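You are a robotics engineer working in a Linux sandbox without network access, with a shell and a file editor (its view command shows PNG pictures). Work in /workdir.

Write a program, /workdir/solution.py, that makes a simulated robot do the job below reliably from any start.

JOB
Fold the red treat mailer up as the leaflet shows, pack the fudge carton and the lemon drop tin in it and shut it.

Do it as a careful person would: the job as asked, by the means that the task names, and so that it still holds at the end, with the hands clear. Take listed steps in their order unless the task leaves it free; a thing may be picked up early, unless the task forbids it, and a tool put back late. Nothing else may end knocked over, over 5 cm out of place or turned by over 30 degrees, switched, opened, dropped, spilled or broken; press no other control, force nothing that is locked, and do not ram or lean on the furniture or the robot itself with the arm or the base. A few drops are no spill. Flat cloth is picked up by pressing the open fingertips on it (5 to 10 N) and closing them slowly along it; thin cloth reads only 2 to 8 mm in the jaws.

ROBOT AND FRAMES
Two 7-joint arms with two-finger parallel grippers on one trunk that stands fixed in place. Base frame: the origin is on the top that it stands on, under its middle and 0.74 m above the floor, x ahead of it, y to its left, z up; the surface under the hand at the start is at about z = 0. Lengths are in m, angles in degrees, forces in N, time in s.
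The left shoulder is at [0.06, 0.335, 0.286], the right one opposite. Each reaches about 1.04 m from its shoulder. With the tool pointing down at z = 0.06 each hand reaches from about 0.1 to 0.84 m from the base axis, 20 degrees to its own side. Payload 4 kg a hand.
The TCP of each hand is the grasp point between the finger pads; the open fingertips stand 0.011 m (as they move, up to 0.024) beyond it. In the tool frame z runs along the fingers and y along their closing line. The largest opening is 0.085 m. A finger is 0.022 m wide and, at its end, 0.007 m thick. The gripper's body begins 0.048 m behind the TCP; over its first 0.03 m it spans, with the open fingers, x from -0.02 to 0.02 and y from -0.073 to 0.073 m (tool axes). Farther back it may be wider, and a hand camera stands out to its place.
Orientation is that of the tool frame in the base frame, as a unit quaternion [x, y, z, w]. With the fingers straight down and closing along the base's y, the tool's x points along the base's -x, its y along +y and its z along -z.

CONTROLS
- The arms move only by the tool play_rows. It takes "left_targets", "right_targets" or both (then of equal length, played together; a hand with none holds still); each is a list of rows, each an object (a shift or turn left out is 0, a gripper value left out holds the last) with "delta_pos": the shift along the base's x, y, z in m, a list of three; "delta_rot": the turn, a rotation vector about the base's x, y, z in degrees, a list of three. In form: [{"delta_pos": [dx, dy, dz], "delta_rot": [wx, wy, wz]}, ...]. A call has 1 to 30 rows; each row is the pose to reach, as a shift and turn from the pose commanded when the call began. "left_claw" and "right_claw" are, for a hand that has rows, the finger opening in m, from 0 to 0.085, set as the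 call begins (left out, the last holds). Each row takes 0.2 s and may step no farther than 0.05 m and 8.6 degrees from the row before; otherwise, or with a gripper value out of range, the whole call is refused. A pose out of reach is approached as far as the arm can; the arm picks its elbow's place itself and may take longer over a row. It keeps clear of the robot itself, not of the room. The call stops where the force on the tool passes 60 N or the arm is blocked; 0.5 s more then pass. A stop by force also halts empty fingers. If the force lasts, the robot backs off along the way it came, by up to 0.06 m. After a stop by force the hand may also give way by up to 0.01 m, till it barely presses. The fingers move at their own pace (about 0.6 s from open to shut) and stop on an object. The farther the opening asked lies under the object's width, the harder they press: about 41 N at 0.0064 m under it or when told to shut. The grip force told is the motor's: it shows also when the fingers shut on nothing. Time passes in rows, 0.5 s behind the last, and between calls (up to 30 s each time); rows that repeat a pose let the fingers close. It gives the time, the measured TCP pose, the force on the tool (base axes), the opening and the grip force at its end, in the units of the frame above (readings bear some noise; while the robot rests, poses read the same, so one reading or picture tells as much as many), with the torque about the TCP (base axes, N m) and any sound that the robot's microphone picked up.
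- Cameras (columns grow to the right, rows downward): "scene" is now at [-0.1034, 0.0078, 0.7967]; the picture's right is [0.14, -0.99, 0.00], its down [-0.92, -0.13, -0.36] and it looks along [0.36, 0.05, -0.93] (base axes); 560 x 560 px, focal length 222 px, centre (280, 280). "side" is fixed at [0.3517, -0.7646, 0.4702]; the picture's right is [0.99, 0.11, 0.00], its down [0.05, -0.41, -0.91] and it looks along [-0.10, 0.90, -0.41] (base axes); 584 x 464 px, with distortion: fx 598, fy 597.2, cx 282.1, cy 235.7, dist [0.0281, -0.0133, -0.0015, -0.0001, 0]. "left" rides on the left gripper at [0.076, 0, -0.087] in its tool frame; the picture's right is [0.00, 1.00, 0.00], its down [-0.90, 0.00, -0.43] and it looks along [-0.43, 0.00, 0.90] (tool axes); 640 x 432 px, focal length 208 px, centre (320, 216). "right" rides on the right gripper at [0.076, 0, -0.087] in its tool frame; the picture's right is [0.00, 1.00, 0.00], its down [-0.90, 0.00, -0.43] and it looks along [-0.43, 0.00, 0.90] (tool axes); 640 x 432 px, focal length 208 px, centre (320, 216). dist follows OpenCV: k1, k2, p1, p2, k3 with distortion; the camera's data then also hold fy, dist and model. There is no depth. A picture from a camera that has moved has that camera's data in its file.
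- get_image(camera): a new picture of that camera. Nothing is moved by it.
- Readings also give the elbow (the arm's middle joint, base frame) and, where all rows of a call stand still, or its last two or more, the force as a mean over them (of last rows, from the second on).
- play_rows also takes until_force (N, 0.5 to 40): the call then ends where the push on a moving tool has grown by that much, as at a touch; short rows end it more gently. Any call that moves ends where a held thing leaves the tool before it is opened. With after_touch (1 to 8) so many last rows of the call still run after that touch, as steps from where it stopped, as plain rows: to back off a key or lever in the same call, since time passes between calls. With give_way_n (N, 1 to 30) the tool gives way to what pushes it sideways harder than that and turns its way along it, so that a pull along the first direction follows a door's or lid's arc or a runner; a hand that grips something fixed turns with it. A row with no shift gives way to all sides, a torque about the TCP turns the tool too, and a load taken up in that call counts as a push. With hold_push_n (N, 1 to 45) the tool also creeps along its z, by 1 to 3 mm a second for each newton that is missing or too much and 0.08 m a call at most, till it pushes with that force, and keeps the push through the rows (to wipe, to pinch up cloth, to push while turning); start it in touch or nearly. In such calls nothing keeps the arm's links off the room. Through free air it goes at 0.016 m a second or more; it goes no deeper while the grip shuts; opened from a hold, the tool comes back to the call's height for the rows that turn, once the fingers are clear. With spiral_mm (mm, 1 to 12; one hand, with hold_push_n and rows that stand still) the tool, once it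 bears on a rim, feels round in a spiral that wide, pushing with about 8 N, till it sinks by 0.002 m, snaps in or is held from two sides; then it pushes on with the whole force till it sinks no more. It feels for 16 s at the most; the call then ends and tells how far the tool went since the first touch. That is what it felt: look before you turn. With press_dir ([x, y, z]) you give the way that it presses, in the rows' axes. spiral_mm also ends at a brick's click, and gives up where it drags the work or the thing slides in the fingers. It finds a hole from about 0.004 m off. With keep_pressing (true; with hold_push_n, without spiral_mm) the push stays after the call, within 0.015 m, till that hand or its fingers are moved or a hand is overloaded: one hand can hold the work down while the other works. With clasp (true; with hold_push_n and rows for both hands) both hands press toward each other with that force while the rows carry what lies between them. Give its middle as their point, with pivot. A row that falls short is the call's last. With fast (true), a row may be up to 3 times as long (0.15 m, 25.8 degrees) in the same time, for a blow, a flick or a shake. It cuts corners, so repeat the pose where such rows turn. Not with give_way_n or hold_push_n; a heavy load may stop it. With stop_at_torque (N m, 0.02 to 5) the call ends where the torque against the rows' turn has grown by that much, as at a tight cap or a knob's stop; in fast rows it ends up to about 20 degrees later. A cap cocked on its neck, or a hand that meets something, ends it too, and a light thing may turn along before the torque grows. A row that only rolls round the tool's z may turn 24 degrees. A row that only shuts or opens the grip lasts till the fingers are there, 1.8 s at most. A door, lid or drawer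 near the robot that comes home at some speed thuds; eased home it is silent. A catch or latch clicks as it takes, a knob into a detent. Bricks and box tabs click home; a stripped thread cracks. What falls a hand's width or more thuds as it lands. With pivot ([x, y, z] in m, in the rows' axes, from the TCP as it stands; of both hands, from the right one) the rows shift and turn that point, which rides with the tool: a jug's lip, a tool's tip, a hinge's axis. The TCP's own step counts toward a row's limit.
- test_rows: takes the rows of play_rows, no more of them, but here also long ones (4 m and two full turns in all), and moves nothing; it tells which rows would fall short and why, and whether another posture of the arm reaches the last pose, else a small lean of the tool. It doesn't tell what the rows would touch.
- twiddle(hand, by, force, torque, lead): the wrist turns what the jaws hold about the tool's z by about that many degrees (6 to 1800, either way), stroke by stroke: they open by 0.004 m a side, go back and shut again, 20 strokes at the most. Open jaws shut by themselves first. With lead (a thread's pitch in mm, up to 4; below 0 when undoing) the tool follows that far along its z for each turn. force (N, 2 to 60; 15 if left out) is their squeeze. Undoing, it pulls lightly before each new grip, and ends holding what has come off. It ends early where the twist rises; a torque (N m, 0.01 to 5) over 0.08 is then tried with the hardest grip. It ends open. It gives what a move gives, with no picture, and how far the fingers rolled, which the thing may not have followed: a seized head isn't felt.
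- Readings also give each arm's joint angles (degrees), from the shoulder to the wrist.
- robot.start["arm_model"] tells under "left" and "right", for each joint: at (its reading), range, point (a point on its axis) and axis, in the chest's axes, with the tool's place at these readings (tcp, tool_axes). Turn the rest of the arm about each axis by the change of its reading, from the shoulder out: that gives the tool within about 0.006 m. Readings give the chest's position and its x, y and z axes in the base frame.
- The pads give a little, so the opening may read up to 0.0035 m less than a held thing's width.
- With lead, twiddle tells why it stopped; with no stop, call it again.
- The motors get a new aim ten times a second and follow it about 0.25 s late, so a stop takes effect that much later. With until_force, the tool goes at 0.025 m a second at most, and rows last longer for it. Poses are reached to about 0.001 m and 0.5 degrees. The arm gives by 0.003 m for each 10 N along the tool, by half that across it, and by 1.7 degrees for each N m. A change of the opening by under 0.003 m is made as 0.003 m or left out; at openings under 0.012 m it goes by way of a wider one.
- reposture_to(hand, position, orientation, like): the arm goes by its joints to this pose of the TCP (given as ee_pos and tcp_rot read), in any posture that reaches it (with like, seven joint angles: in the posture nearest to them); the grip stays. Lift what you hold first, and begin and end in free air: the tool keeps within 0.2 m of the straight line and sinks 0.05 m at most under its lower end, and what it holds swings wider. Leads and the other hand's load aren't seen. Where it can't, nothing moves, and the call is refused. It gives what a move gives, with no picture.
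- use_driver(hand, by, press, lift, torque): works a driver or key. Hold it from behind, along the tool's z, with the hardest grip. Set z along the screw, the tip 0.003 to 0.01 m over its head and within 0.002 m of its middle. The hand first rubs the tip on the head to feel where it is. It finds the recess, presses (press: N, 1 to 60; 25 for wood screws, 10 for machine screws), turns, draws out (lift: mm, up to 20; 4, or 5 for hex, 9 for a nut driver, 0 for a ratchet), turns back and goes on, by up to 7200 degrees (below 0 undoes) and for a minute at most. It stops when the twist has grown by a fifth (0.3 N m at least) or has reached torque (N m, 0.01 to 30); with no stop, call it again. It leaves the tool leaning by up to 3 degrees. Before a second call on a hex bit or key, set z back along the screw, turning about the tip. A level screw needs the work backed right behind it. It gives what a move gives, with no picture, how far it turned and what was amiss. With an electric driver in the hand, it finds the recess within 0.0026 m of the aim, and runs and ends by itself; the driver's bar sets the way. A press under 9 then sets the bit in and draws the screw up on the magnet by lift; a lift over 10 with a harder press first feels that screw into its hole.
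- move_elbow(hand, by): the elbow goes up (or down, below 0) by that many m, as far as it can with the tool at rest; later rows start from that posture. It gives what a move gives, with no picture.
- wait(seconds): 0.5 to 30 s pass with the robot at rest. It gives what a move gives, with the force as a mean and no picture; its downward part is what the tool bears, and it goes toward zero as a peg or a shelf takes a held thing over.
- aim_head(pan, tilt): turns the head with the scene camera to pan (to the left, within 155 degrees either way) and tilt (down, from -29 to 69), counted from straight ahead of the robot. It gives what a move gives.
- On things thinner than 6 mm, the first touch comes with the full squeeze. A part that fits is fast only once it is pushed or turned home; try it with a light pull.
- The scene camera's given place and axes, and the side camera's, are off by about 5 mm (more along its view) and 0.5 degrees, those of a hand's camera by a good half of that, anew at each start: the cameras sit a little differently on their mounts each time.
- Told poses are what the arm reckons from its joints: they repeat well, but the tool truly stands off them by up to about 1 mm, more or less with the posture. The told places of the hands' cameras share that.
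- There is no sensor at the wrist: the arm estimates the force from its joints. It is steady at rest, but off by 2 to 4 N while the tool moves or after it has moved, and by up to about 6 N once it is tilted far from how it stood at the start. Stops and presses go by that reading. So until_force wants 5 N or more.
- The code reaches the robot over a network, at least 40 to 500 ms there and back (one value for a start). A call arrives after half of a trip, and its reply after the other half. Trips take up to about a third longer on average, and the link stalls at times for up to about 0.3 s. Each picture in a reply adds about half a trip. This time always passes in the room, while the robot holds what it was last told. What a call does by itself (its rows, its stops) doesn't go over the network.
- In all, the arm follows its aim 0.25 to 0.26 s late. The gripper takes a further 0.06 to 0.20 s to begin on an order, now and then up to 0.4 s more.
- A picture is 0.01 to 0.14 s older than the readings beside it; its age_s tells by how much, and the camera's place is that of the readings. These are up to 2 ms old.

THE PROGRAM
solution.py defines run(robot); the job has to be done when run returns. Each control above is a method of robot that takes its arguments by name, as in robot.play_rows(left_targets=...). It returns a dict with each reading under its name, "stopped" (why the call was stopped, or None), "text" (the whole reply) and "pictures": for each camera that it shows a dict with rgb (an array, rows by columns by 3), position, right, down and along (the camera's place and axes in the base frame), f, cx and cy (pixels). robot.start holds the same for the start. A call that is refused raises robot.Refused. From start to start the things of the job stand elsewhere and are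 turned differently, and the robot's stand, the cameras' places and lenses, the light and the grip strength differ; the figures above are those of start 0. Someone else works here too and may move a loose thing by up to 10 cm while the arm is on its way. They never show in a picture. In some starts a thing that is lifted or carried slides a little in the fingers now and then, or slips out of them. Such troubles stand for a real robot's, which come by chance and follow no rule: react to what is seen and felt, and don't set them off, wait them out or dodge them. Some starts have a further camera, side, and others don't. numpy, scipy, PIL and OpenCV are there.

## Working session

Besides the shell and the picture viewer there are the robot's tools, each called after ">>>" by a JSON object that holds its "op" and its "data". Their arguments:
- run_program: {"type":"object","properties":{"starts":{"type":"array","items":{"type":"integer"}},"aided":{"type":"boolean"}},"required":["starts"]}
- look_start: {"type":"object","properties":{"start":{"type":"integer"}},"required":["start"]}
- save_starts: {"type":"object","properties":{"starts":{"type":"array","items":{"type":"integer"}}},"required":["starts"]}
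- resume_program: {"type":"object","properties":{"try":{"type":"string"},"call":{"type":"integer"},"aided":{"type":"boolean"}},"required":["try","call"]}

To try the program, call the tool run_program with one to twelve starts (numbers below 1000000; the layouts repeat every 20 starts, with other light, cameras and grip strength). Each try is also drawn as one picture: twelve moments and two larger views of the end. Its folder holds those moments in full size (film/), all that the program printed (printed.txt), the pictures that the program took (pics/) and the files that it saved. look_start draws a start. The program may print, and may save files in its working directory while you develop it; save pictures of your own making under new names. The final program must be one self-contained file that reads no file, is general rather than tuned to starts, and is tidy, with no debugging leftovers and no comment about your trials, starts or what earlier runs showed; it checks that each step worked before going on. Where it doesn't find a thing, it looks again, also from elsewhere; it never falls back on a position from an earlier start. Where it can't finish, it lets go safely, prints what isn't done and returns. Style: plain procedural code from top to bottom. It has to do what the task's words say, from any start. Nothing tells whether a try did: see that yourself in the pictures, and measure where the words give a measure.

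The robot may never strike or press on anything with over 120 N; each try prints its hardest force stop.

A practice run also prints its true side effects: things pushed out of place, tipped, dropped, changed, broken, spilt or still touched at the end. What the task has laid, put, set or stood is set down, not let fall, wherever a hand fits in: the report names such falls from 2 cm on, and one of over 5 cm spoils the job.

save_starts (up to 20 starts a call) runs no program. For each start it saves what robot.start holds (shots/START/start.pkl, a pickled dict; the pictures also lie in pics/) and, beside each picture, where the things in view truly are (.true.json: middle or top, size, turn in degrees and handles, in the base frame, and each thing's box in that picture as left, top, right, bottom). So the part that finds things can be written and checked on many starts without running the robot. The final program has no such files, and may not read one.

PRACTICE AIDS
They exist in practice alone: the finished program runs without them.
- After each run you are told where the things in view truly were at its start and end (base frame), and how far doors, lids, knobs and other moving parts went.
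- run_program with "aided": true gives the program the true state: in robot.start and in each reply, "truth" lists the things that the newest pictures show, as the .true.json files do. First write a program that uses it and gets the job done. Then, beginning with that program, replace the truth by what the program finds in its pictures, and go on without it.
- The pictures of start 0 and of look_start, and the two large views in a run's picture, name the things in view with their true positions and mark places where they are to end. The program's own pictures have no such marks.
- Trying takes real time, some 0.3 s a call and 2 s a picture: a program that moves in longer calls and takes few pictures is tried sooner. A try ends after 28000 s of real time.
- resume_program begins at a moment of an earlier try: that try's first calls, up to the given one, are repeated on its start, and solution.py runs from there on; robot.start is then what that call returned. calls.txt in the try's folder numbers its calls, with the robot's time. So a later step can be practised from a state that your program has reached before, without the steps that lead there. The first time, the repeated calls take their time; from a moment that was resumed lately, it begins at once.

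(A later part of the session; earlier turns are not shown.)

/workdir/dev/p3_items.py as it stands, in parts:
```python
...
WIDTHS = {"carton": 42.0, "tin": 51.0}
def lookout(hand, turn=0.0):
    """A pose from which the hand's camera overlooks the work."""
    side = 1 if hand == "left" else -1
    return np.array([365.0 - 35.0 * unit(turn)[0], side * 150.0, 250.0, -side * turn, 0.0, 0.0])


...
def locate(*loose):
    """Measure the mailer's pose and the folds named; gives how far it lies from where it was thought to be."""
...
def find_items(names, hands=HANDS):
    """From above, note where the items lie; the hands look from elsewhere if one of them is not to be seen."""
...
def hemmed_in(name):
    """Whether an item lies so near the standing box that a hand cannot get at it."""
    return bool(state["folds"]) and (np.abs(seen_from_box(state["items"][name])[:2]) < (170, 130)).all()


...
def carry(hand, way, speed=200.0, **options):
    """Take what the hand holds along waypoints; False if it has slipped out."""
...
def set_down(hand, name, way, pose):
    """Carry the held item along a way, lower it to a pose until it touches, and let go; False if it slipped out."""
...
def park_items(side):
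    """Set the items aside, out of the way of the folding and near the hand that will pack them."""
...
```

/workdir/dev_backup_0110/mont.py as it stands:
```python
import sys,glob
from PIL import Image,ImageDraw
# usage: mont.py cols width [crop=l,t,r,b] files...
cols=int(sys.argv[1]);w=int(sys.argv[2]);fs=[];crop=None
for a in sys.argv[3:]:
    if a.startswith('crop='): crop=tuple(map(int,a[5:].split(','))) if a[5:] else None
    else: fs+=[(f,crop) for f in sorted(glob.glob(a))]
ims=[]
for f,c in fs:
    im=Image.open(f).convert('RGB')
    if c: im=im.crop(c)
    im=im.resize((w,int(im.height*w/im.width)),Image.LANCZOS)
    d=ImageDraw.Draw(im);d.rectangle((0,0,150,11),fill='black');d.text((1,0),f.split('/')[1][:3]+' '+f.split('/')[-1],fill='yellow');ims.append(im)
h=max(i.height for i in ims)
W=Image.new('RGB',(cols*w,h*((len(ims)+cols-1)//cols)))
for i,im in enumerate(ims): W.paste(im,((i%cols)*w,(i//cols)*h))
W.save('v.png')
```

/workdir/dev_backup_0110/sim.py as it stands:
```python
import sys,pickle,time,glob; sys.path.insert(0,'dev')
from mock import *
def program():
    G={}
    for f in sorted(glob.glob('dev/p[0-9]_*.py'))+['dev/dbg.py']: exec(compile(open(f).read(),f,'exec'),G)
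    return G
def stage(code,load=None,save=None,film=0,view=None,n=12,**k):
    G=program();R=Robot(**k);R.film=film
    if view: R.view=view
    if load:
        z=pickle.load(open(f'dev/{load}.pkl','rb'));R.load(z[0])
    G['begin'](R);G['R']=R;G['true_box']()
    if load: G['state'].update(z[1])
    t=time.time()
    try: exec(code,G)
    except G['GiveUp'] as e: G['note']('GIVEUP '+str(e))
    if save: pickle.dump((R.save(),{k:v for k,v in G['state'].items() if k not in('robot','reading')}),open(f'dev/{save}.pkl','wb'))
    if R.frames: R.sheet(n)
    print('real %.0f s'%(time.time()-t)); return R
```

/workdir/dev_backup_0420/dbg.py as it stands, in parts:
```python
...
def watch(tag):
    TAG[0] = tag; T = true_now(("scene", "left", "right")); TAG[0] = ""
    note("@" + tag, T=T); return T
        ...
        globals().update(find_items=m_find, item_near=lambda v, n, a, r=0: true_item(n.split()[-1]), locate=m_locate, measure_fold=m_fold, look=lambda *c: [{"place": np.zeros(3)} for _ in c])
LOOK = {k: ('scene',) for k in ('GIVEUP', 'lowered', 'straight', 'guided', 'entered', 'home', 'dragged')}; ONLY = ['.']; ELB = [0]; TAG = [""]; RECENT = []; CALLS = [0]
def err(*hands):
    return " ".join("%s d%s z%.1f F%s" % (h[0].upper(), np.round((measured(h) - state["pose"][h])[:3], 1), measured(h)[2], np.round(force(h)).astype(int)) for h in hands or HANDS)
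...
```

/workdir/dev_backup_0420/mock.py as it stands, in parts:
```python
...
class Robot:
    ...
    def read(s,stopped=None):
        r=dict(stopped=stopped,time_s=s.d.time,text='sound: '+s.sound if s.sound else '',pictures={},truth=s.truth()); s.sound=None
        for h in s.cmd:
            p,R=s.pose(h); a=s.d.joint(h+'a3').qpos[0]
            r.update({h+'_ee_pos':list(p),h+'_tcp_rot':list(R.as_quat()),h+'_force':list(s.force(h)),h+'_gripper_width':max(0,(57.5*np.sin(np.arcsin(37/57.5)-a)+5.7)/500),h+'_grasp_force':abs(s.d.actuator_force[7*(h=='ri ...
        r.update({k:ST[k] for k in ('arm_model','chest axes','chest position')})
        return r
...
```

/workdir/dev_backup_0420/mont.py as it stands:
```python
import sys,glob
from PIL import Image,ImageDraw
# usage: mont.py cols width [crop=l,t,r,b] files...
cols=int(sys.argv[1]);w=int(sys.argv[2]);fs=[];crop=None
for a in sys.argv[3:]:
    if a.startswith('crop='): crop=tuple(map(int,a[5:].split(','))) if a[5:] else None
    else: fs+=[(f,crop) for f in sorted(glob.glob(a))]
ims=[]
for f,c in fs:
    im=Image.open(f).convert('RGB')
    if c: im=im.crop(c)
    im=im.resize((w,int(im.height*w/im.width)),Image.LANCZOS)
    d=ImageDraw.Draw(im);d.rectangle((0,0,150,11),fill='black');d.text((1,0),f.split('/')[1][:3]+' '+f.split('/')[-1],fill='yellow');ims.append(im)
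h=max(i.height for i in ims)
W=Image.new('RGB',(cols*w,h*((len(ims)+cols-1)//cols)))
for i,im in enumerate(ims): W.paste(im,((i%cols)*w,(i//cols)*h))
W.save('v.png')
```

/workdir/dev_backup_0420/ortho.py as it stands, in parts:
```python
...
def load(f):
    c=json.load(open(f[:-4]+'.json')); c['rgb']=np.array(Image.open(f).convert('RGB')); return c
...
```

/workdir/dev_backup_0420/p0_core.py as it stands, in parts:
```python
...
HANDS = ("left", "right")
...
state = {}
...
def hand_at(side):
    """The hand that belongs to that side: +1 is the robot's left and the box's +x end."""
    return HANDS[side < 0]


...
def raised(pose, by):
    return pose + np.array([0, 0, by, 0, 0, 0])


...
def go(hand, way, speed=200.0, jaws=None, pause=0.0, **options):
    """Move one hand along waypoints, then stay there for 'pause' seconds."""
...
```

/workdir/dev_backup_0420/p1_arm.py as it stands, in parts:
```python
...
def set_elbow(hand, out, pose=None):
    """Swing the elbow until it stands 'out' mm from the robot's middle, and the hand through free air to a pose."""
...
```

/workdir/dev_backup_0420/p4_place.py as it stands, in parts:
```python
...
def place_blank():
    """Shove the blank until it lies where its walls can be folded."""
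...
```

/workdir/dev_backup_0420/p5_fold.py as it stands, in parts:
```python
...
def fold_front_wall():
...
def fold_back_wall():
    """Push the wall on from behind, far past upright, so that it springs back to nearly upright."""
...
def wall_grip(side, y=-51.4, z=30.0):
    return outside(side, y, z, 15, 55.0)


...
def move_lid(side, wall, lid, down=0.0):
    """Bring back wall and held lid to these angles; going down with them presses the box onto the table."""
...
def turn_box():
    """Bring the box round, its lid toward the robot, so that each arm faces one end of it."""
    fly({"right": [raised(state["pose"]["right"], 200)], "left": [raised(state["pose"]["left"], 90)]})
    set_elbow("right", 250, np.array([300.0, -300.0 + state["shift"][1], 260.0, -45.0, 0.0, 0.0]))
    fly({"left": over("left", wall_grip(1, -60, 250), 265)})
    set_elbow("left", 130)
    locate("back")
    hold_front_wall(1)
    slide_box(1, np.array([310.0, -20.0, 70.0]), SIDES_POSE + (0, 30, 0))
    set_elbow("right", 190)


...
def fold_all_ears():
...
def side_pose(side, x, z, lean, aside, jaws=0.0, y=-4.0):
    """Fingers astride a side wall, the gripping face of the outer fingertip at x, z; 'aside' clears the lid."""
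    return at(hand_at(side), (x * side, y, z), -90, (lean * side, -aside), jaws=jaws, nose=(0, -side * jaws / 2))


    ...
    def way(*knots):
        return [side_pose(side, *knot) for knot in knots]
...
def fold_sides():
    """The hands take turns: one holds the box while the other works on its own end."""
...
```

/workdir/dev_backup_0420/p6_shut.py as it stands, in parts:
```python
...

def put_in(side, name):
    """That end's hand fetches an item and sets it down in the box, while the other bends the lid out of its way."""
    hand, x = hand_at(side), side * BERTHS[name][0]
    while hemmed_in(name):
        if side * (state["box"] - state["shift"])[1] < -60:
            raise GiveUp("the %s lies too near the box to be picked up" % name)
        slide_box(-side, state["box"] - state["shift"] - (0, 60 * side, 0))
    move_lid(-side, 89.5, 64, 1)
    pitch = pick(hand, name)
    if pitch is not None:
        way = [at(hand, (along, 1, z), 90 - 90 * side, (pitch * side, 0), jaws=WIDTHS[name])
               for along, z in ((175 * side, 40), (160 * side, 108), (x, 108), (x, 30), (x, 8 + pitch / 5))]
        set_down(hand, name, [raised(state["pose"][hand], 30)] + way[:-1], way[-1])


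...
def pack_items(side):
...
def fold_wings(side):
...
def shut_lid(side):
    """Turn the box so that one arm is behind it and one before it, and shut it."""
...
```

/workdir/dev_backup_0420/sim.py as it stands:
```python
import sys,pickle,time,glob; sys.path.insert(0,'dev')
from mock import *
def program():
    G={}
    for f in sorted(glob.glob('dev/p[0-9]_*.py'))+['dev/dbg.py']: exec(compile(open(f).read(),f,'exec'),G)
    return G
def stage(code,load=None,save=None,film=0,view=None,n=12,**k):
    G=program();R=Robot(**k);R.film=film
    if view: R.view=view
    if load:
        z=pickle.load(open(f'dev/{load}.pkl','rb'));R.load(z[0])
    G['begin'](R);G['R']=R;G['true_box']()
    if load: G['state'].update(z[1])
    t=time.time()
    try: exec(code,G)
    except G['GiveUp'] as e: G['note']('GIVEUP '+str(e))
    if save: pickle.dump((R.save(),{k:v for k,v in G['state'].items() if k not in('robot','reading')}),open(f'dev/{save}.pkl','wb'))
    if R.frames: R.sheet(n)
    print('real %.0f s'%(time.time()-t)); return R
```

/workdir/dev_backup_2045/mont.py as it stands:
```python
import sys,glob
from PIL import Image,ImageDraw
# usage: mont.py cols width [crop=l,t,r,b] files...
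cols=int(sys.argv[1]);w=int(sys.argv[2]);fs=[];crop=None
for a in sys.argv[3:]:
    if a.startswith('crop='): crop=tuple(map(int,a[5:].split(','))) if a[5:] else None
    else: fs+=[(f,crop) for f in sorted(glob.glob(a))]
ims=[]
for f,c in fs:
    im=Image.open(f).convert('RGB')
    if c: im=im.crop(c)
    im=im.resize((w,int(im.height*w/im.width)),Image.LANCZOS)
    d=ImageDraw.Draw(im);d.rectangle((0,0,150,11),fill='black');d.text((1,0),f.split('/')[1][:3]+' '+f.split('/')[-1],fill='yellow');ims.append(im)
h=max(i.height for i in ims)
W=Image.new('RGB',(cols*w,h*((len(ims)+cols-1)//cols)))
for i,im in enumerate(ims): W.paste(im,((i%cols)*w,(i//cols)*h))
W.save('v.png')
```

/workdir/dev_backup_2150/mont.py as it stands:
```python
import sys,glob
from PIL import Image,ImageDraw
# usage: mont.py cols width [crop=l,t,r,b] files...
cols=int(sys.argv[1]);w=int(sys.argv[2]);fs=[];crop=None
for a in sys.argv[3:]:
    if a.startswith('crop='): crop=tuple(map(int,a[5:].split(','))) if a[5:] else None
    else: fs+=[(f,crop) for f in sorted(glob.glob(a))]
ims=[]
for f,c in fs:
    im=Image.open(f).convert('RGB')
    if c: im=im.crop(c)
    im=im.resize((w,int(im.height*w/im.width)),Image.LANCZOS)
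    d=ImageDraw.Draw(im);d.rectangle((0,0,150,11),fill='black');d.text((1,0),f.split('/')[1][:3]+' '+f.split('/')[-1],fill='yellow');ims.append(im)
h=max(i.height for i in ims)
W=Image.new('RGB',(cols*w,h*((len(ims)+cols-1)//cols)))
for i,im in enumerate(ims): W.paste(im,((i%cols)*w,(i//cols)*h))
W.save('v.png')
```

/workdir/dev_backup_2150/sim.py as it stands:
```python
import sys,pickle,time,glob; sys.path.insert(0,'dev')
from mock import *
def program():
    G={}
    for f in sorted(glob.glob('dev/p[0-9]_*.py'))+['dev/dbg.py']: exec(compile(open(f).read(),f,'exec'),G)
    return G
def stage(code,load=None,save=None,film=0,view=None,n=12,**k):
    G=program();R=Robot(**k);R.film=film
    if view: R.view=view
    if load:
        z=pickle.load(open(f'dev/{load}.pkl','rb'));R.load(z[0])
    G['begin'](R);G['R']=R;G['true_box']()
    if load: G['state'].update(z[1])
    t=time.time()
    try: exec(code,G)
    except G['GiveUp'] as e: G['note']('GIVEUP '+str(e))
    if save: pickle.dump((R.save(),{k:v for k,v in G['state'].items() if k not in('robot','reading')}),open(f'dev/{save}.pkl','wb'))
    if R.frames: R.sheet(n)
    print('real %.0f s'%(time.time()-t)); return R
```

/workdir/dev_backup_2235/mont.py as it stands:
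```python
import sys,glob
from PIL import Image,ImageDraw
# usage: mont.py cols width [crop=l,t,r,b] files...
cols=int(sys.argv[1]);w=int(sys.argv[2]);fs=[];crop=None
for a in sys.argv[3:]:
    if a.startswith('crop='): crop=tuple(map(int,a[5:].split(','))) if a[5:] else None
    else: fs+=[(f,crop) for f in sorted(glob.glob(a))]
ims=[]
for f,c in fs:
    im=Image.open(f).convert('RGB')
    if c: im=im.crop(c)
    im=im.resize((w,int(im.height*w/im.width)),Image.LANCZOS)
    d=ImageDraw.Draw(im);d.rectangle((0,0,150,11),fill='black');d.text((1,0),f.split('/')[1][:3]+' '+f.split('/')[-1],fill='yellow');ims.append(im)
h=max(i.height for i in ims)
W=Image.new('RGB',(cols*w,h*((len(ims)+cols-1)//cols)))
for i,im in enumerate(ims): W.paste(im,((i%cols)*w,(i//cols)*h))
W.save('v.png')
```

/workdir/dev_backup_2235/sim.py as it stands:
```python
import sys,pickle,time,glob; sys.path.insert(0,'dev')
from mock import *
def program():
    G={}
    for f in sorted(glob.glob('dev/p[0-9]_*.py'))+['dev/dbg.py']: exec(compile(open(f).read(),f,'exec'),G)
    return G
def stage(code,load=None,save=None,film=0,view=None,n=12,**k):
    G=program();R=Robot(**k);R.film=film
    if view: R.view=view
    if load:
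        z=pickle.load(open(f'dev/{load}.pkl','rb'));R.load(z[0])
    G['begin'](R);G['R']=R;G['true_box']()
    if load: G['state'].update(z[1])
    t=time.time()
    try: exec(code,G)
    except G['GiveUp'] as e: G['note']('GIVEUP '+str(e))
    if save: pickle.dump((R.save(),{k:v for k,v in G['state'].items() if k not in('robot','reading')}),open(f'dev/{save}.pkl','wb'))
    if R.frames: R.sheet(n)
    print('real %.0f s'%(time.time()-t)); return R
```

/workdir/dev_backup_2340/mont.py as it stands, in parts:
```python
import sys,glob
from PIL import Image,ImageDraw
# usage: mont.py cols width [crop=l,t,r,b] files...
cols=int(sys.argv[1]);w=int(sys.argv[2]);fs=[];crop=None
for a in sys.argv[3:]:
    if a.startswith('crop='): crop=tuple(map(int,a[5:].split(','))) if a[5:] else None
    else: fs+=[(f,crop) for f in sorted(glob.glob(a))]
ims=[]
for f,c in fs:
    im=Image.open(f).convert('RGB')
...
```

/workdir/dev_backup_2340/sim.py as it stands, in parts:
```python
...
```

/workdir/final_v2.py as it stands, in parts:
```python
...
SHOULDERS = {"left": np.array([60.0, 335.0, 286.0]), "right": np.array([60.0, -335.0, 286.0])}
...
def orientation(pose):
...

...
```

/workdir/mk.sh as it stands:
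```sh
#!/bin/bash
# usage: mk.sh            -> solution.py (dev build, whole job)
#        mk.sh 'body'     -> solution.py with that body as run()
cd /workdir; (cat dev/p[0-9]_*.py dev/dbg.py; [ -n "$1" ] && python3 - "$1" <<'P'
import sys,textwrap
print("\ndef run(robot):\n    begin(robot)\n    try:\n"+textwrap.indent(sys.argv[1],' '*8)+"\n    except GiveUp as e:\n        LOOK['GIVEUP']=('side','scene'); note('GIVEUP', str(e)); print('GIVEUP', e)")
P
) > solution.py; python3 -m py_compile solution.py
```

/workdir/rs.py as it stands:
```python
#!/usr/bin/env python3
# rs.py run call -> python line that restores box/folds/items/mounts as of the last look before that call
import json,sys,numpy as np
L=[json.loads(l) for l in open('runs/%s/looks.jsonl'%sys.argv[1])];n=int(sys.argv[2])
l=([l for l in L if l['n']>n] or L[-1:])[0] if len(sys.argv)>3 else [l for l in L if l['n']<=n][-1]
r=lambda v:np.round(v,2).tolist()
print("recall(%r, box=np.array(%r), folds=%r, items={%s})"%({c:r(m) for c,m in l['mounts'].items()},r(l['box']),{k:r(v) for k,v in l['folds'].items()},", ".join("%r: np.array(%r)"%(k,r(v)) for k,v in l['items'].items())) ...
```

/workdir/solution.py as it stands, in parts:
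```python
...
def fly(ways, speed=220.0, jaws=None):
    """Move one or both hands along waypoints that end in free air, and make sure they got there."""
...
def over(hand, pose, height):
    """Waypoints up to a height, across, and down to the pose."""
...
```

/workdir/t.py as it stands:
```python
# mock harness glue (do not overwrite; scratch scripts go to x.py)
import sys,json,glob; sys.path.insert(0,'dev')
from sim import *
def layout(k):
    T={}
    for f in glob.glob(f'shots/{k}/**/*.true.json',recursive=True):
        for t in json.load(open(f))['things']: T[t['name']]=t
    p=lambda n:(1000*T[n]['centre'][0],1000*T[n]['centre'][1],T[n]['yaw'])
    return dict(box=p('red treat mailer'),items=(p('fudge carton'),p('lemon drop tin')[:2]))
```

```bash
cd /workdir && python3 - <<'E'
import json,glob
for f in glob.glob('shots/18/**/*.true.json',recursive=True)[:4]:
    for t in json.load(open(f))['things']:
        if 'leaflet' in t['name']: print(f,t)
E
cat > x.py <<'E'
from t import *
import pickle
k=int(sys.argv[1]);L=layout(k);L['curl']=False
R=stage('''
import sys,pickle
ELB[0]=1;ONLY[0]="^(fw|bw|lid|tf)$"
real=note
def note(w,*v,**k):
    if "GIVE" in w: real(w,*v)
REC=[];play0=play
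def play(rows,*a,**k):
    f=sys._getframe(1);names=[]
    while f: names.append(f.f_code.co_name);f=f.f_back
    st=[n for n in names if n not in("go","fly","together","set_jaws","press","carry","<module>","stage","play")]
    for h,p in rows.items(): REC.extend((h,"/".join(st[:2]),q) for q in p)
    return play0(rows,*a,**k)
for hand in HANDS: set_elbow(hand,275,lookout(hand,0))
find_items(WIDTHS)
side=%s;state["shift"]=np.array(%s)
try:
    park_items(side);place_blank()
    fold_front_wall();fold_back_wall();turn_box();fold_all_ears();fold_sides();pack_items(side);fold_wings(side);shut_lid(side);real("END")
finally: pickle.dump(REC,open("/tmp/rec%s.pkl","wb"))'''%(sys.argv[2],sys.argv[3],k),**L)
E
(python3 x.py 18 1 '[30.,60,0]' | tail -4 | cut -c1-200 &) ; python3 x.py 14 -1 '[0.,-60,0]' | tail -8 | cut -c1-200; sleep 20
```

```text
shots/18/pics/000_side.true.json {'name': 'mailer leaflet', 'centre': [0.48, -0.33, 0.133], 'size': [0.42, 0.193, 0.265], 'yaw': 180.0, 'tilt': 0, 'foot_top_z': [0.0, 0.265], 'box': [383, 154, 526, 313]}
shots/18/pics/000_scene.true.json {'name': 'mailer leaflet', 'centre': [0.48, -0.33, 0.133], 'size': [0.42, 0.193, 0.265], 'yaw': 180.0, 'tilt': 0, 'foot_top_z': [0.0, 0.265], 'box': [358, 199, 453, 344]}
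shots/18/pics/000_right.true.json {'name': 'mailer leaflet', 'centre': [0.48, -0.33, 0.133], 'size': [0.42, 0.193, 0.265], 'yaw': 180.0, 'tilt': 0, 'foot_top_z': [0.0, 0.265], 'box': [0, 0, 283, 405]}
shots/18/pics/000_left.true.json {'name': 'mailer leaflet', 'centre': [0.48, -0.33, 0.133], 'size': [0.42, 0.193, 0.265], 'yaw': 180.0, 'tilt': 0, 'foot_top_z': [0.0, 0.265], 'box': [0, 191, 62, 308]}
  57 #0 GIVEUP a hand was stopped on its way: force  | off 0.0 0.0 0.0 tilt 0 tf=2 || Lswing~mm:17 Rswing~mm:24 Lpada~carton:14 Lpadb~carton:14 Lwrist~WIDE:15 Lpada~tin:18 Lpadb~tin:13 Rpada~LEAFLET:6
real 9 s
 599 #0 GIVEUP the lid does not stay shut  | off 0.2 0.7 0.0 tilt 0 f(-36 2 z12 a-4) l(36 -15 z12 a15) bw=86 fw=82 lid=80 tf=91 || Lswing~mm:115 Rswing~mm:3 Rwrist~WIDE:109 Rpada~tin:17 Rpadb~tin:19 R
real 80 s
```

```bash
cd /workdir && python3 dev/mont.py 2 600 runs/081_start218/pics/009_scene.png runs/081_start218/pics/011_right.png
```

```text
(no output)
```

View /workdir/v.png

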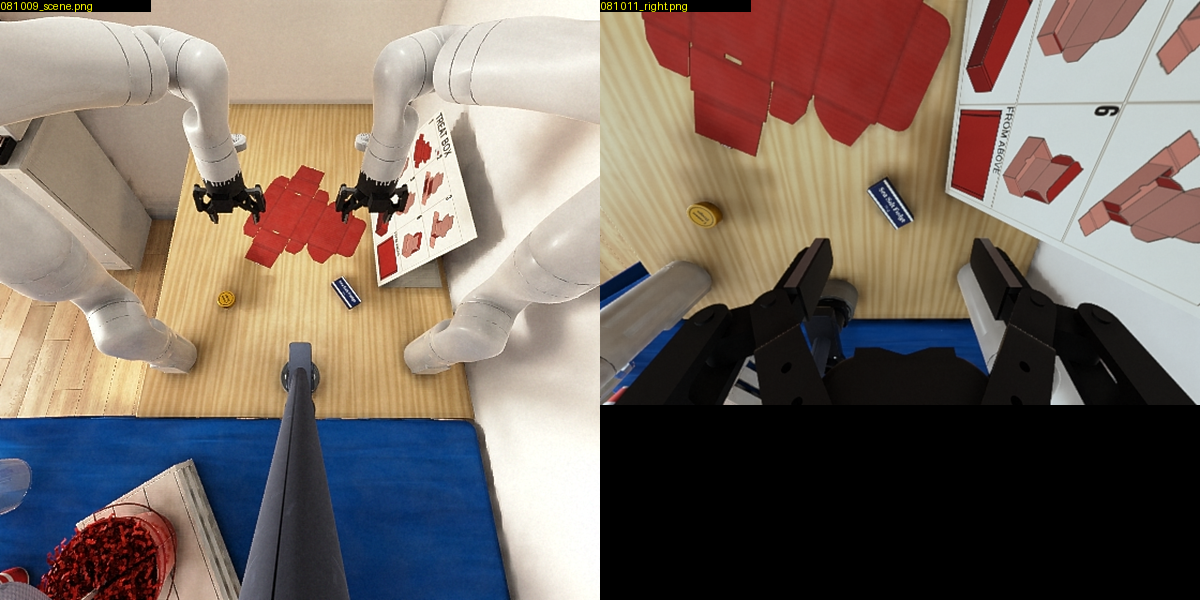

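```bash
cd /workdir && cat > /tmp/clr.py <<'E'
import sys,pickle,numpy as np; sys.path.insert(0,'/workdir')
import final_v2 as S
REC=pickle.load(open('/tmp/rec14.pkl','rb'))
# spheres in tool frame (x,y,z,r)
SP=np.array([(0,0,10,15),(0,50,-63,22),(0,-50,-63,22),(81,0,-98,25),(-42,0,-103,20)]+[(0,0,-z,45) for z in range(110,330,25)],float)
def clear(p,s):
    P=p[:3]+S.orientation(p).apply(SP[:,:3]);P[:,1]*=s
    a,b=np.array([233,0.]),np.array([367,265.]);q=P[:,1:]
    t=np.clip((q-a)@(b-a)/((b-a)@(b-a)),0,1);d=np.linalg.norm(q-a-t[:,None]*(b-a),axis=1)
    inside=((q-a)@np.array([265,-134.])>0)&(q[:,1]<265)
    dx=np.maximum(np.maximum(270-P[:,0],P[:,0]-690),0)
    return (np.where(inside,dx,np.hypot(d,dx))-SP[:,3]).min()
for name,hand,s,off in (('left leaflet, shift -60','left',1,(0,0)),('left leaflet, no shift','left',1,(0,60)),('right leaflet, +30,+60','right',-1,(30,120))):
    W={}
    for h,st,p in REC:
        if h==hand and not (s<0 and any(w in st for w in('pick','set_down','items'))):
            c=clear(p+np.r_[off,0,0,0,0],s);W[st]=min(W.get(st,999),c)
    print(name,[(k,int(v)) for k,v in sorted(W.items(),key=lambda kv:kv[1])[:7]])
E
python3 /tmp/clr.py; python3 - <<'E'
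import pickle,numpy as np,sys
sys.path.insert(0,'/workdir')
import final_v2 as S
W={}
for h,st,p in pickle.load(open('/tmp/rec14.pkl','rb')):
    w=p[:3]+S.orientation(p).apply([0,0,-310]);d=np.linalg.norm(w-S.SHOULDERS[h]);k=h[0]+' '+st
    W[k]=(min(W.get(k,(999,0))[0],d),max(W.get(k,(999,0))[1],d))
print('far',[(k,int(v[1])) for k,v in sorted(W.items(),key=lambda kv:-kv[1][1])[:6]])
print('near',[(k,int(v[0])) for k,v in sorted(W.items(),key=lambda kv:kv[1][0])[:6]])
E
```

```text
left leaflet, shift -60 [('fold_back_wall', 5), ('get_under_flap/curl_side', 10), ('fold_ears/fold_all_ears', 16), ('lift/peel', 31), ('raise_flap/raise_tuck', 35), ('curl_side/fold_sides', 36), ('roll_side/close_side', 40)]
left leaflet, no shift [('fold_back_wall', -45), ('fold_ears/fold_all_ears', -34), ('get_under_flap/curl_side', -24), ('lift/peel', -21), ('raise_flap/raise_tuck', -18), ('curl_side/fold_sides', -17), ('roll_side/close_side', -12)]
right leaflet, +30,+60 [('lift/peel', -12), ('raise_flap/fold_front_wall', -8), ('get_under_flap/curl_side', 10), ('fold_ears/fold_all_ears', 16), ('fold_front_wall', 18), ('raise_tuck/fold_back_wall', 31), ('curl_side/fold_sides', 36)]
far [('l turn_box', 729), ('l hold_front_wall/turn_box', 729), ('r let_lid_go/shut_lid', 663), ('l slide_box/turn_box', 658), ('r lower_lid/shut_lid', 625), ('l curl_side/fold_sides', 620)]
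near [('r shove_blank/place_blank', 253), ('r draw_back_wall/fold_back_wall', 264), ('l get_under_flap/curl_side', 268), ('r get_under_flap/curl_side', 276), ('l fold_ears/fold_all_ears', 276), ('r move_lid/get_under_flap', 277)]
```

```bash
cd /workdir && python3 - <<'E'
p='dev/p5_fold.py'; s=open(p).read()
old='''    fly({"left": over("left", wall_grip(1, -60, 250), 265)})
'''
new='''    farthest_across = -175.0
    fly({"left": over("left", wall_grip(1, max(-60, farthest_across - state["box"][1]), 250), 265)})
'''
assert old in s
open(p,'w').write(s.replace(old,new))
E
./mk.sh && cat >> solution.py <<'E'

def choose_side(view): return -1, np.array([30.0, -60.0, 0.0])
E
```

```text
(no output)
```

>>> {"op": "run_program", "data": {"starts": [314,303], "aided": true}}

```text
start 314: the program ran to its end; ended at 637 s after 413 calls; force stops 0; side effects: none; picture: runs/083_start314/film.png
truly, at the start (base frame, m): red treat mailer middle [0.362, -0.13, 0.002], turned 122.0 degrees; fudge carton middle [0.378, -0.386, 0.009], turned -95.0 degrees; red treat mailer inside top [0.359, -0.132, 0.003], turned 122.0 degrees; lemon drop tin middle [0.223, -0.417, 0.009], turned 44.0 degrees; mailer leaflet middle [0.639, -0.118, 0.133], turned -92.0 degrees; red treat mailer front wall middle [0.43, -0.087, 0.002], turned to 0.0 degrees (shut 90.0, open 0.0); red treat mailer left front ear middle [0.489, -0.183, 0.002], turned to -0.0 degrees (shut 90.0, open 0.0); red treat mailer right front ear middle [0.369, 0.007, 0.002], turned to -0.0 degrees (shut 90.0, open 0.0); red treat mailer left outer wall middle [0.428, -0.234, 0.002], turned to -0.0 degrees (shut 90.0, open 0.0); red treat mailer left wall top middle [0.445, -0.261,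 0.002], turned to -0.0 degrees (shut 90.0, open 0.0); red treat mailer left inner wall middle [0.462, -0.288, 0.002], turned to -0.0 degrees (shut 90.0, open 0.0); red treat mailer right outer wall middle [0.297, -0.027, 0.002], turned to -0.0 degrees (shut 90.0, open 0.0); red treat mailer back wall middle [0.294, -0.173, 0.002], turned to -0.0 degrees (shut 90.0, open 0.0); red treat mailer left back ear middle [0.355, -0.267, 0.002], turned to 0.0 degrees (shut 90.0, open 0.0); red treat mailer right wall top middle [0.279, 0.001, 0.002], turned to -0.0 degrees (shut 90.0, open 0.0); red treat mailer left lid wing middle [0.282, -0.303, 0.002], turned to 0.0 degrees (shut 90.0, open 0.0)
truly, at the end (base frame, m): red treat mailer middle [0.424, -0.074, 0.002], turned -179.0 degrees; fudge carton middle [0.455, -0.092, 0.012], turned -179.0 degrees; red treat mailer inside top [0.424, -0.078, 0.003], turned -179.0 degrees; lemon drop tin middle [0.372, -0.072, 0.012], turned 71.0 degrees; red treat mailer right wall top middle [0.334, -0.075, 0.059], turned to 91.4 degrees (shut 90.0, open 0.0); red treat mailer right lid wing middle [0.343, -0.076, 0.036], turned to 92.7 degrees (shut 90.0, open 0.0); red treat mailer lid middle [0.424, -0.074, 0.057], turned to 91.5 degrees (shut 90.0, open 0.0); red treat mailer right inner wall middle [0.338, -0.075, 0.031], turned to 87.8 degrees (shut 90.0, open 0.0); red treat mailer right outer wall middle [0.331, -0.075, 0.031], turned to 89.5 degrees (shut 90.0, open 0.0); red treat mailer back wall middle [0.425, -0.125, 0.031], turned to 91.2 degrees (shut 90.0, open 0.0); red treat mailer tuck flap middle [0.424, -0.025, 0.029], turned to 88.0 degrees (shut 90.0, open 0.0); red treat mailer front wall middle [0.424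, -0.022, 0.03], turned to 89.3 degrees (shut 90.0, open 0.0); red treat mailer left wall top middle [0.515, -0.073, 0.059], turned to 92.7 degrees (shut 90.0, open 0.0); red treat mailer left lid wing middle [0.506, -0.074, 0.036], turned to 90.6 degrees (shut 90.0, open 0.0); red treat mailer left back ear middle [0.515, -0.101, 0.029], turned to 89.5 degrees (shut 90.0, open 0.0); red treat mailer left inner wall middle [0.511, -0.073, 0.031], turned to 86.6 degrees (shut 90.0, open 0.0)
truly, parts that move: red treat mailer front wall turns from 90 (shut) to 0 (open) degrees: 0 at the start, 0 to 146.2 on the way, 89.3 at the end; red treat mailer left front ear turns from 90 (shut) to 0 (open) degrees: -0 at the start, -27.6 to 159.6 on the way, 89.4 at the end; red treat mailer right front ear turns from 90 (shut) to 0 (open) degrees: -0 at the start, -27.6 to 161.2 on the way, 89.4 at the end; red treat mailer left outer wall turns from 90 (shut) to 0 (open) degrees: -0 at the start, -0 to 90.4 on the way, 89.5 at the end; red treat mailer left wall top turns from 90 (shut) to 0 (open) degrees: -0 at the start, -0 to 98.8 on the way, 92.7 at the end; red treat mailer left inner wall turns from 90 (shut) to 0 (open) degrees: -0 at the start, -0 to 109.2 on the way, 86.6 at the end; red treat mailer right outer wall turns from 90 (shut) to 0 (open) degrees: -0 at the start, -0.2 to 90.5 on the way, 89.5 at the end; red treat mailer back wall turns from 90 (shut) to 0 (open) degrees: -0 at the start, -0 to 140.9 on the way, 91.2 at the end
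The mailer is folded, packed and shut.

start 303: the program ran to its end; ended at 609 s after 408 calls; force stops 0; side effects: none; picture: runs/083_start303/film.png
truly, at the start (base frame, m): red treat mailer middle [0.322, 0.154, 0.002], turned 83.0 degrees; fudge carton middle [0.222, -0.066, 0.009], turned -23.0 degrees; red treat mailer inside top [0.318, 0.154, 0.003], turned 83.0 degrees; lemon drop tin middle [0.216, -0.198, 0.009], turned 118.0 degrees; red treat mailer right front ear middle [0.415, 0.255, 0.002], turned to -0.0 degrees (shut 90.0, open 0.0); red treat mailer front wall middle [0.402, 0.144, 0.002], turned to 0.0 degrees (shut 90.0, open 0.0); red treat mailer right outer wall middle [0.337, 0.275, 0.002], turned to -0.0 degrees (shut 90.0, open 0.0); red treat mailer right wall top middle [0.342, 0.307, 0.002], turned to -0.0 degrees (shut 90.0, open 0.0); mailer leaflet middle [0.658, 0.115, 0.133], turned -82.0 degrees; red treat mailer left front ear middle [0.387, 0.032, 0.002], turned to -0.0 degrees (shut 90.0, open 0.0); red treat mailer right inner wall middle [0.345, 0.338, 0.002], turned to -0.0 degrees (shut 90.0, open 0.0); red treat mailer left inner wall middle [0.299, -0.031, 0.002], turned to -0.0 degrees (shut 90.0, open 0.0); red treat mailer right back ear middle [0.258, 0.275, 0.002], turned to 0.0 degrees (shut 90.0, open 0.0); red treat mailer back wall middle [0.242, 0.164, 0.002], turned to -0.0 degrees (shut 90.0, open 0.0); red treat mailer left wall top middle [0.303, 0.0, 0.002], turned to -0.0 degrees (shut 90.0, open 0.0); red treat mailer left outer wall middle [0.307, 0.032, 0.002], turned to -0.0 degrees (shut 90.0, open 0.0)
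truly, at the end (base frame, m): red treat mailer middle [0.425, -0.075, 0.002], turned -180.0 degrees; fudge carton middle [0.45, -0.087, 0.012], turned -2.0 degrees; red treat mailer inside top [0.425, -0.079, 0.003], turned -180.0 degrees; lemon drop tin middle [0.371, -0.074, 0.012], turned 77.0 degrees; red treat mailer right wall top middle [0.335, -0.076, 0.059], turned to 91.5 degrees (shut 90.0, open 0.0); red treat mailer right back ear middle [0.335, -0.104, 0.029], turned to 89.4 degrees (shut 90.0, open 0.0); red treat mailer right lid wing middle [0.343, -0.077, 0.036], turned to 88.9 degrees (shut 90.0, open 0.0); red treat mailer lid middle [0.425, -0.076, 0.057], turned to 91.5 degrees (shut 90.0, open 0.0); red treat mailer right inner wall middle [0.339, -0.076, 0.031], turned to 87.8 degrees (shut 90.0, open 0.0); red treat mailer right outer wall middle [0.331, -0.076, 0.031], turned to 89.5 degrees (shut 90.0, open 0.0); red treat mailer back wall middle [0.425, -0.126, 0.031], turned to 91.2 degrees (shut 90.0, open 0.0); red treat mailer right front ear middle [0.335, -0.046, 0.029], turned to 89.4 degrees (shut 90.0, open 0.0); red treat mailer tuck flap middle [0.425, -0.027, 0.029], turned to 88.0 degrees (shut 90.0, open 0.0); red treat mailer front wall middle [0.425, -0.024, 0.03], turned to 89.3 degrees (shut 90.0, open 0.0); red treat mailer left wall top middle [0.515, -0.075, 0.059], turned to 92.0 degrees (shut 90.0, open 0.0); red treat mailer left lid wing middle [0.507, -0.076, 0.036], turned to 88.9 degrees (shut 90.0, open 0.0)
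truly, parts that move: red treat mailer right front ear turns from 90 (shut) to 0 (open) degrees: -0 at the start, -27.3 to 163.1 on the way, 89.4 at the end; red treat mailer front wall turns from 90 (shut) to 0 (open) degrees: 0 at the start, 0 to 146.1 on the way, 89.3 at the end; red treat mailer right outer wall turns from 90 (shut) to 0 (open) degrees: -0 at the start, -0 to 90.5 on the way, 89.5 at the end; red treat mailer right wall top turns from 90 (shut) to 0 (open) degrees: -0 at the start, -0.8 to 99 on the way, 91.5 at the end; red treat mailer left front ear turns from 90 (shut) to 0 (open) degrees: -0 at the start, -27.3 to 161.7 on the way, 89.4 at the end; red treat mailer right inner wall turns from 90 (shut) to 0 (open) degrees: -0 at the start, -0 to 110.5 on the way, 87.8 at the end; red treat mailer left inner wall turns from 90 (shut) to 0 (open) degrees: -0 at the start, -0 to 109.4 on the way, 87.3 at the end; red treat mailer right back ear turns from 90 (shut) to 0 (open) degrees: 0 at the start, -6.3 to 146.1 on the way, 89.4 at the end
The mailer is folded, packed and shut.
```

```bash
cd /workdir && python3 nn.py 083 'SHORT|WRONG|SLIP|>.*stop' 'bw' | cut -c1-150; python3 nn.py 083_start303 'LOC|pressed|picked' 'zz' | tail -12 | cut -c1-110; sed -n 292,304p runs/083_start303/calls.txt | tr '\n' ';'
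```

```text
== 083_start303
> #33 row 4 (right hand): the force on the tool changed by as much as was a
> #73 SHORT right 5
> #92 SHORT left 7
> #125 row 3 (right hand): the held thing left the tool; the commanded pose
> #334 row 4 (right hand): the force on the tool changed by as much as was a
== 083_start314
> #20 row 4 (right hand): the force on the tool changed by as much as was a
> #60 SHORT right 5
> #79 SHORT left 7
> #113 row 3 (right hand): the held thing left the tool; the commanded pose
> #241 row 3 (left hand): the held thing left the tool; the commanded pose i
> #310 row 4 (right hand): the force on the tool changed by as much as was a
> #321 row 12 (right hand): the force on the tool changed by as much as was
> #339 row 4 (right hand): the force on the tool changed by as much as was a
412 #275 LOC [92 2 52] moved [1.2 1.4 -0.2] | off -1.2 0.6 0.2
443 #296 pressed R d[0.3 1.5 10.3] z85.8 F[-3 0 24] 2
447 #302 LOC [77 61 61] moved [-1.2 -0.4 0.2] lid~2 | off -0.0 1.0 -0.0
461 #310 LOC [74 35 47] moved [-0.1 -0.5 -0.7] | off -0.8 2.3 0.7
472 #316 picked 42.0 0 -0.0 R d[-0.2 0.6 -0.3] z24.9 F[-1 1 0]
485 #325 LOC [82 19 57] moved [1.2 0.5 0.9] | off -1.1 0.0 -0.2 f(-26 12 z12 a-1)
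495 #332 picked 50.4 0 0.0 R d[-0.4 0.2 -0.2] z23.6 F[-1 1 1]
510 #342 LOC [77 22 61] moved [-0.8 -0.3 -0.2] | off -0.7 1.2 -0.0 f(-26 12 z12 a-1) l(52 3 z12 a77)
516 #348 LOC [71 55 25] moved [-2.2 -1 -0.3] | off 0.2 3.0 0.3 f(-25 13 z12 a-2) l(53 3 z12 a77)
546 #367 LOC [76 54 46] moved [1.4 -1.4 -0.8] | off -0.4 1.4 0.8 f(-25 13 z12 a-2) l(52 2 z12 a77)
566 #378 LOC [72 38 40] moved [-1.6 1.7 0.2] | off 0.6 0.3 -0.2 f(-25 13 z12 a-1) l(53 1 z12 a77)
570 #384 LOC [89 42 65] moved [0.4 -1.6 0.5] lid~2 tf~15 | off 0.3 1.0 0.3 f(-25 11 z12 a-2) l(53 -1 z12 a77)
292 438.6 s play_rows;293 439.8 s play_rows;294 440.9 s play_rows;295 442.1 s play_rows;296 442.9 s play_rows;297 444.4 s play_rows;298 445.6 s play_rows;299 447.2 s play_rows;300 447.3 s get_image;301 447.4 s get_image;302 447.5 s get_image;303 451.7 s play_rows;304 453.2 s play_rows;
```

```bash
cd /workdir && cat > drop.sh <<'E'
#!/bin/bash
# drop.sh 'carton list' 'tin list' [tail]
./mk.sh "$(python3 rs.py 083_start303 299 x)
state['shift']=np.array([30.,-60,0]); ONLY[0]='^(lid|tf)\$'
DROPS={'carton':$1,'tin':$2}; set_down0=set_down
def dropping(hand,name,way,pose):
    if not DROPS[name]: return set_down0(hand,name,way,pose)
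    x=DROPS[name].pop(0); a,b=way[2],way[3]; p=a+(b-a)*(160-x)/np.linalg.norm((b-a)[:3])
    carry(hand,way[:3]+[p]); go(hand,[p],jaws=WIDTHS[name]+6,pause=.4)
    state['items'][name]=p[:3]*(1,1,0)+(0,0,p[3]); watch('dropped '+name); return False
globals().update(set_down=dropping)
locate('lid'); pack_items(-1); watch('packed')
$3"
E
chmod +x drop.sh; ./drop.sh '[70]' '[30]'
```

```text
(no output)
```

>>> {"op": "resume_program", "data": {"try": "083_start303", "call": 299, "aided": true}}

```text
start 303: the program ran to its end; ended at 509 s after 54 calls; force stops 0; side effects: treat box lid is still touched; treat box right dust is still touched; picture: runs/084_start303/film.png
truly, at the start (base frame, m): red treat mailer middle [0.322, 0.154, 0.002], turned 83.0 degrees; fudge carton middle [0.222, -0.066, 0.009], turned -23.0 degrees; red treat mailer inside top [0.318, 0.154, 0.003], turned 83.0 degrees; lemon drop tin middle [0.216, -0.198, 0.009], turned 118.0 degrees; red treat mailer right front ear middle [0.415, 0.255, 0.002], turned to -0.0 degrees (shut 90.0, open 0.0); red treat mailer front wall middle [0.402, 0.144, 0.002], turned to 0.0 degrees (shut 90.0, open 0.0); red treat mailer right outer wall middle [0.337, 0.275, 0.002], turned to -0.0 degrees (shut 90.0, open 0.0); red treat mailer right wall top middle [0.342, 0.307, 0.002], turned to -0.0 degrees (shut 90.0, open 0.0); mailer leaflet middle [0.658, 0.115, 0.133], turned -82.0 degrees; red treat mailer left front ear middle [0.387, 0.032, 0.002], turned to -0.0 degrees (shut 90.0, open 0.0); red treat mailer right inner wall middle [0.345, 0.338, 0.002], turned to -0.0 degrees (shut 90.0, open 0.0); red treat mailer left inner wall middle [0.299, -0.031, 0.002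], turned to -0.0 degrees (shut 90.0, open 0.0); red treat mailer right back ear middle [0.258, 0.275, 0.002], turned to 0.0 degrees (shut 90.0, open 0.0); red treat mailer back wall middle [0.242, 0.164, 0.002], turned to -0.0 degrees (shut 90.0, open 0.0); red treat mailer left wall top middle [0.303, 0.0, 0.002], turned to -0.0 degrees (shut 90.0, open 0.0); red treat mailer left outer wall middle [0.307, 0.032, 0.002], turned to -0.0 degrees (shut 90.0, open 0.0)
truly, at the end (base frame, m): red treat mailer middle [0.443, -0.11, 0.002], turned 65.0 degrees; fudge carton middle [0.395, -0.146, 0.042], turned -115.0 degrees; red treat mailer inside top [0.44, -0.109, 0.003], turned 65.0 degrees; lemon drop tin middle [0.333, -0.362, 0.009], turned 71.0 degrees; red treat mailer right lid wing middle [0.44, 0.005, 0.11], turned to 0.3 degrees (shut 90.0, open 0.0); red treat mailer tuck flap middle [0.409, -0.094, 0.181], turned to 32.7 degrees (shut 90.0, open 0.0); red treat mailer lid middle [0.396, -0.088, 0.11], turned to 0.1 degrees (shut 90.0, open 0.0); red treat mailer right wall top middle [0.482, -0.029, 0.059], turned to 92.6 degrees (shut 90.0, open 0.0); red treat mailer right inner wall middle [0.48, -0.032, 0.031], turned to 86.7 degrees (shut 90.0, open 0.0); red treat mailer right outer wall middle [0.483, -0.026, 0.031], turned to 89.5 degrees (shut 90.0, open 0.0); red treat mailer left lid wing middle [0.353, -0.182, 0.11], turned to 0.1 degrees (shut 90.0, open 0.0); red treat mailer back wall middle [0.397, -0.088, 0.031], turned to 89.9 degrees (shut 90.0, open 0.0); red treat mailer front wall middle [0.49, -0.132, 0.03], turned to 90.0 degrees (shut 90.0, open 0.0); red treat mailer left wall top middle [0.405, -0.192, 0.059], turned to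 94.1 degrees (shut 90.0, open 0.0); red treat mailer left inner wall middle [0.407, -0.189, 0.031], turned to 85.2 degrees (shut 90.0, open 0.0); red treat mailer left outer wall middle [0.404, -0.195, 0.031], turned to 89.5 degrees (shut 90.0, open 0.0)
truly, parts that move: red treat mailer right front ear turns from 90 (shut) to 0 (open) degrees: -0 at the start, -27.3 to 162.7 on the way, 89.4 at the end; red treat mailer front wall turns from 90 (shut) to 0 (open) degrees: 0 at the start, 0 to 146.1 on the way, 90 at the end; red treat mailer right outer wall turns from 90 (shut) to 0 (open) degrees: -0 at the start, -0 to 90.5 on the way, 89.5 at the end; red treat mailer right wall top turns from 90 (shut) to 0 (open) degrees: -0 at the start, -0.8 to 99.1 on the way, 92.6 at the end; red treat mailer left front ear turns from 90 (shut) to 0 (open) degrees: -0 at the start, -27.3 to 161.7 on the way, 89.4 at the end; red treat mailer right inner wall turns from 90 (shut) to 0 (open) degrees: -0 at the start, -0 to 110.3 on the way, 86.7 at the end; red treat mailer left inner wall turns from 90 (shut) to 0 (open) degrees: -0 at the start, -0 to 109.6 on the way, 85.2 at the end; red treat mailer right back ear turns from 90 (shut) to 0 (open) degrees: 0 at the start, -6.3 to 145.4 on the way, 89.4 at the end
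GIVEUP the carton is not to be seen
```

```bash
cd /workdir && python3 nn.py 084 '@|near|in box|dragged|GIVE|items|picked' 'zz' | cut -c1-170 | head -40
```

```text
== 084_start303
463 #14 near carton 71.0 [68.4] [-0.5 -0.5 0] [-2.9 0 -0]
467 #17 picked 42.0 0 -0.0 R d[0.3 -0.5 0.2] z25.4 F[0 1 -1]
474 #22 @dropped carton | off 0.1 -13.3 0.6 tilt 22 f(-56 42 z49 a-20)
479 #28 near packed carton 35.2 [40] [-7 9.6 -27] [-10.5 8.4 -30.4]
479 #28 near packed tin 2.8 [2.8] [70 236.1 -0] [69.6 235.9 -0]
479 #28 in box [-54 42.1 149.6]
490 #33 dragged [27 0] R d[-1 -0.3 -0.4] z74.7 F[0 0 -1] | off -2.5 -12.7 -1.0 tilt 22 f(-53 42 z47 a-18)
497 #40 near packed carton 13.2 [45] [-11.1 3.5 -27.2] [-13.6 4.7 -28.3]
497 #40 near packed tin 3.3 [8.3] [50.9 270.5 -0] [45.4 269.9 -0]
497 #40 in box
499 #44 items carton 35.1 [2.5 -6.5 7]
503 #48 items carton 31.9 [-62.5 -309 -74]
508 #52 items carton 44.2 [-365 -309 -38]
508 #54 GIVEUP the carton is not to be seen | off -1.3 0.3 0.2 f(-53 28 z42 a0)
```

```bash
cd /workdir && ls runs/084_start303/pics/*.png | sed 's/.*\///' | tr '\n' ' '; python3 dev/mont.py 3 420 $(ls runs/084_start303/pics/*_right.png | sed -n '4,9p')
```

```text
342_scene.png 343_left.png 344_right.png 350_scene.png 351_left.png 352_right.png 355_right.png 361_scene.png 362_left.png 363_right.png 366_scene.png 367_left.png 368_right.png 369_right.png 374_scene.png 378_scene.png 379_left.png 380_right.png 381_right.png 383_scene.png 384_left.png 385_right.png 387_scene.png 388_left.png 389_right.png 391_scene.png 392_left.png 393_right.png 394_side.png 395_scene.png 
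```

View /workdir/v.png

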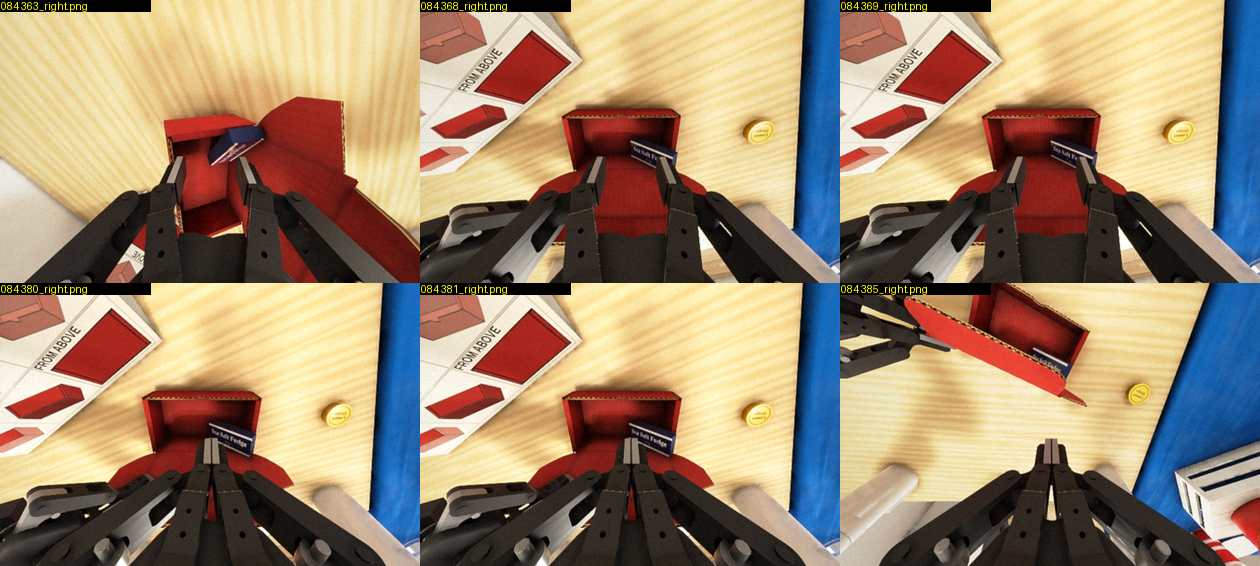

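```bash
cd /workdir && python3 - <<'E'
p='dev/p6_shut.py'; s=open(p).read()
old='''        set_down(hand, name, [raised(state["pose"][hand], 30)] + way[:-1], way[-1])
'''
new='''        if not set_down(hand, name, [raised(state["pose"][hand], 30)] + way[:-1], way[-1]) and hemmed_in(name):
            sweep_rim(side)
'''
assert old in s
s=s.replace(old,new)
old='def put_in(side, name):'
new='''def sweep_rim(side):
    """Push an item that has fallen onto that end's wall off it, and its raised end down to the floor."""
    hand = hand_at(side)
    way = [side_pose(side, x, z, 0, 22, y=15) for x, z in ((135, 115), (135, 67), (66, 67), (66, 24))]
    fly({hand: over(hand, way[0], 150)}, jaws={hand: 0})
    move_lid(-side, 89.5, 90)
    for pose in way[1:]:
        go(hand, [pose], 25.0, until_force=10)
        note("swept", err(hand))
    fly({hand: [raised(state["pose"][hand], 80)]})


def put_in(side, name):'''
s=s.replace(old,new)
open(p,'w').write(s)
E
sed -i "s/'dragged')}/'dragged', 'swept')}/" dev/dbg.py; ./drop.sh '[70]' '[30]'
```

```text
(no output)
```

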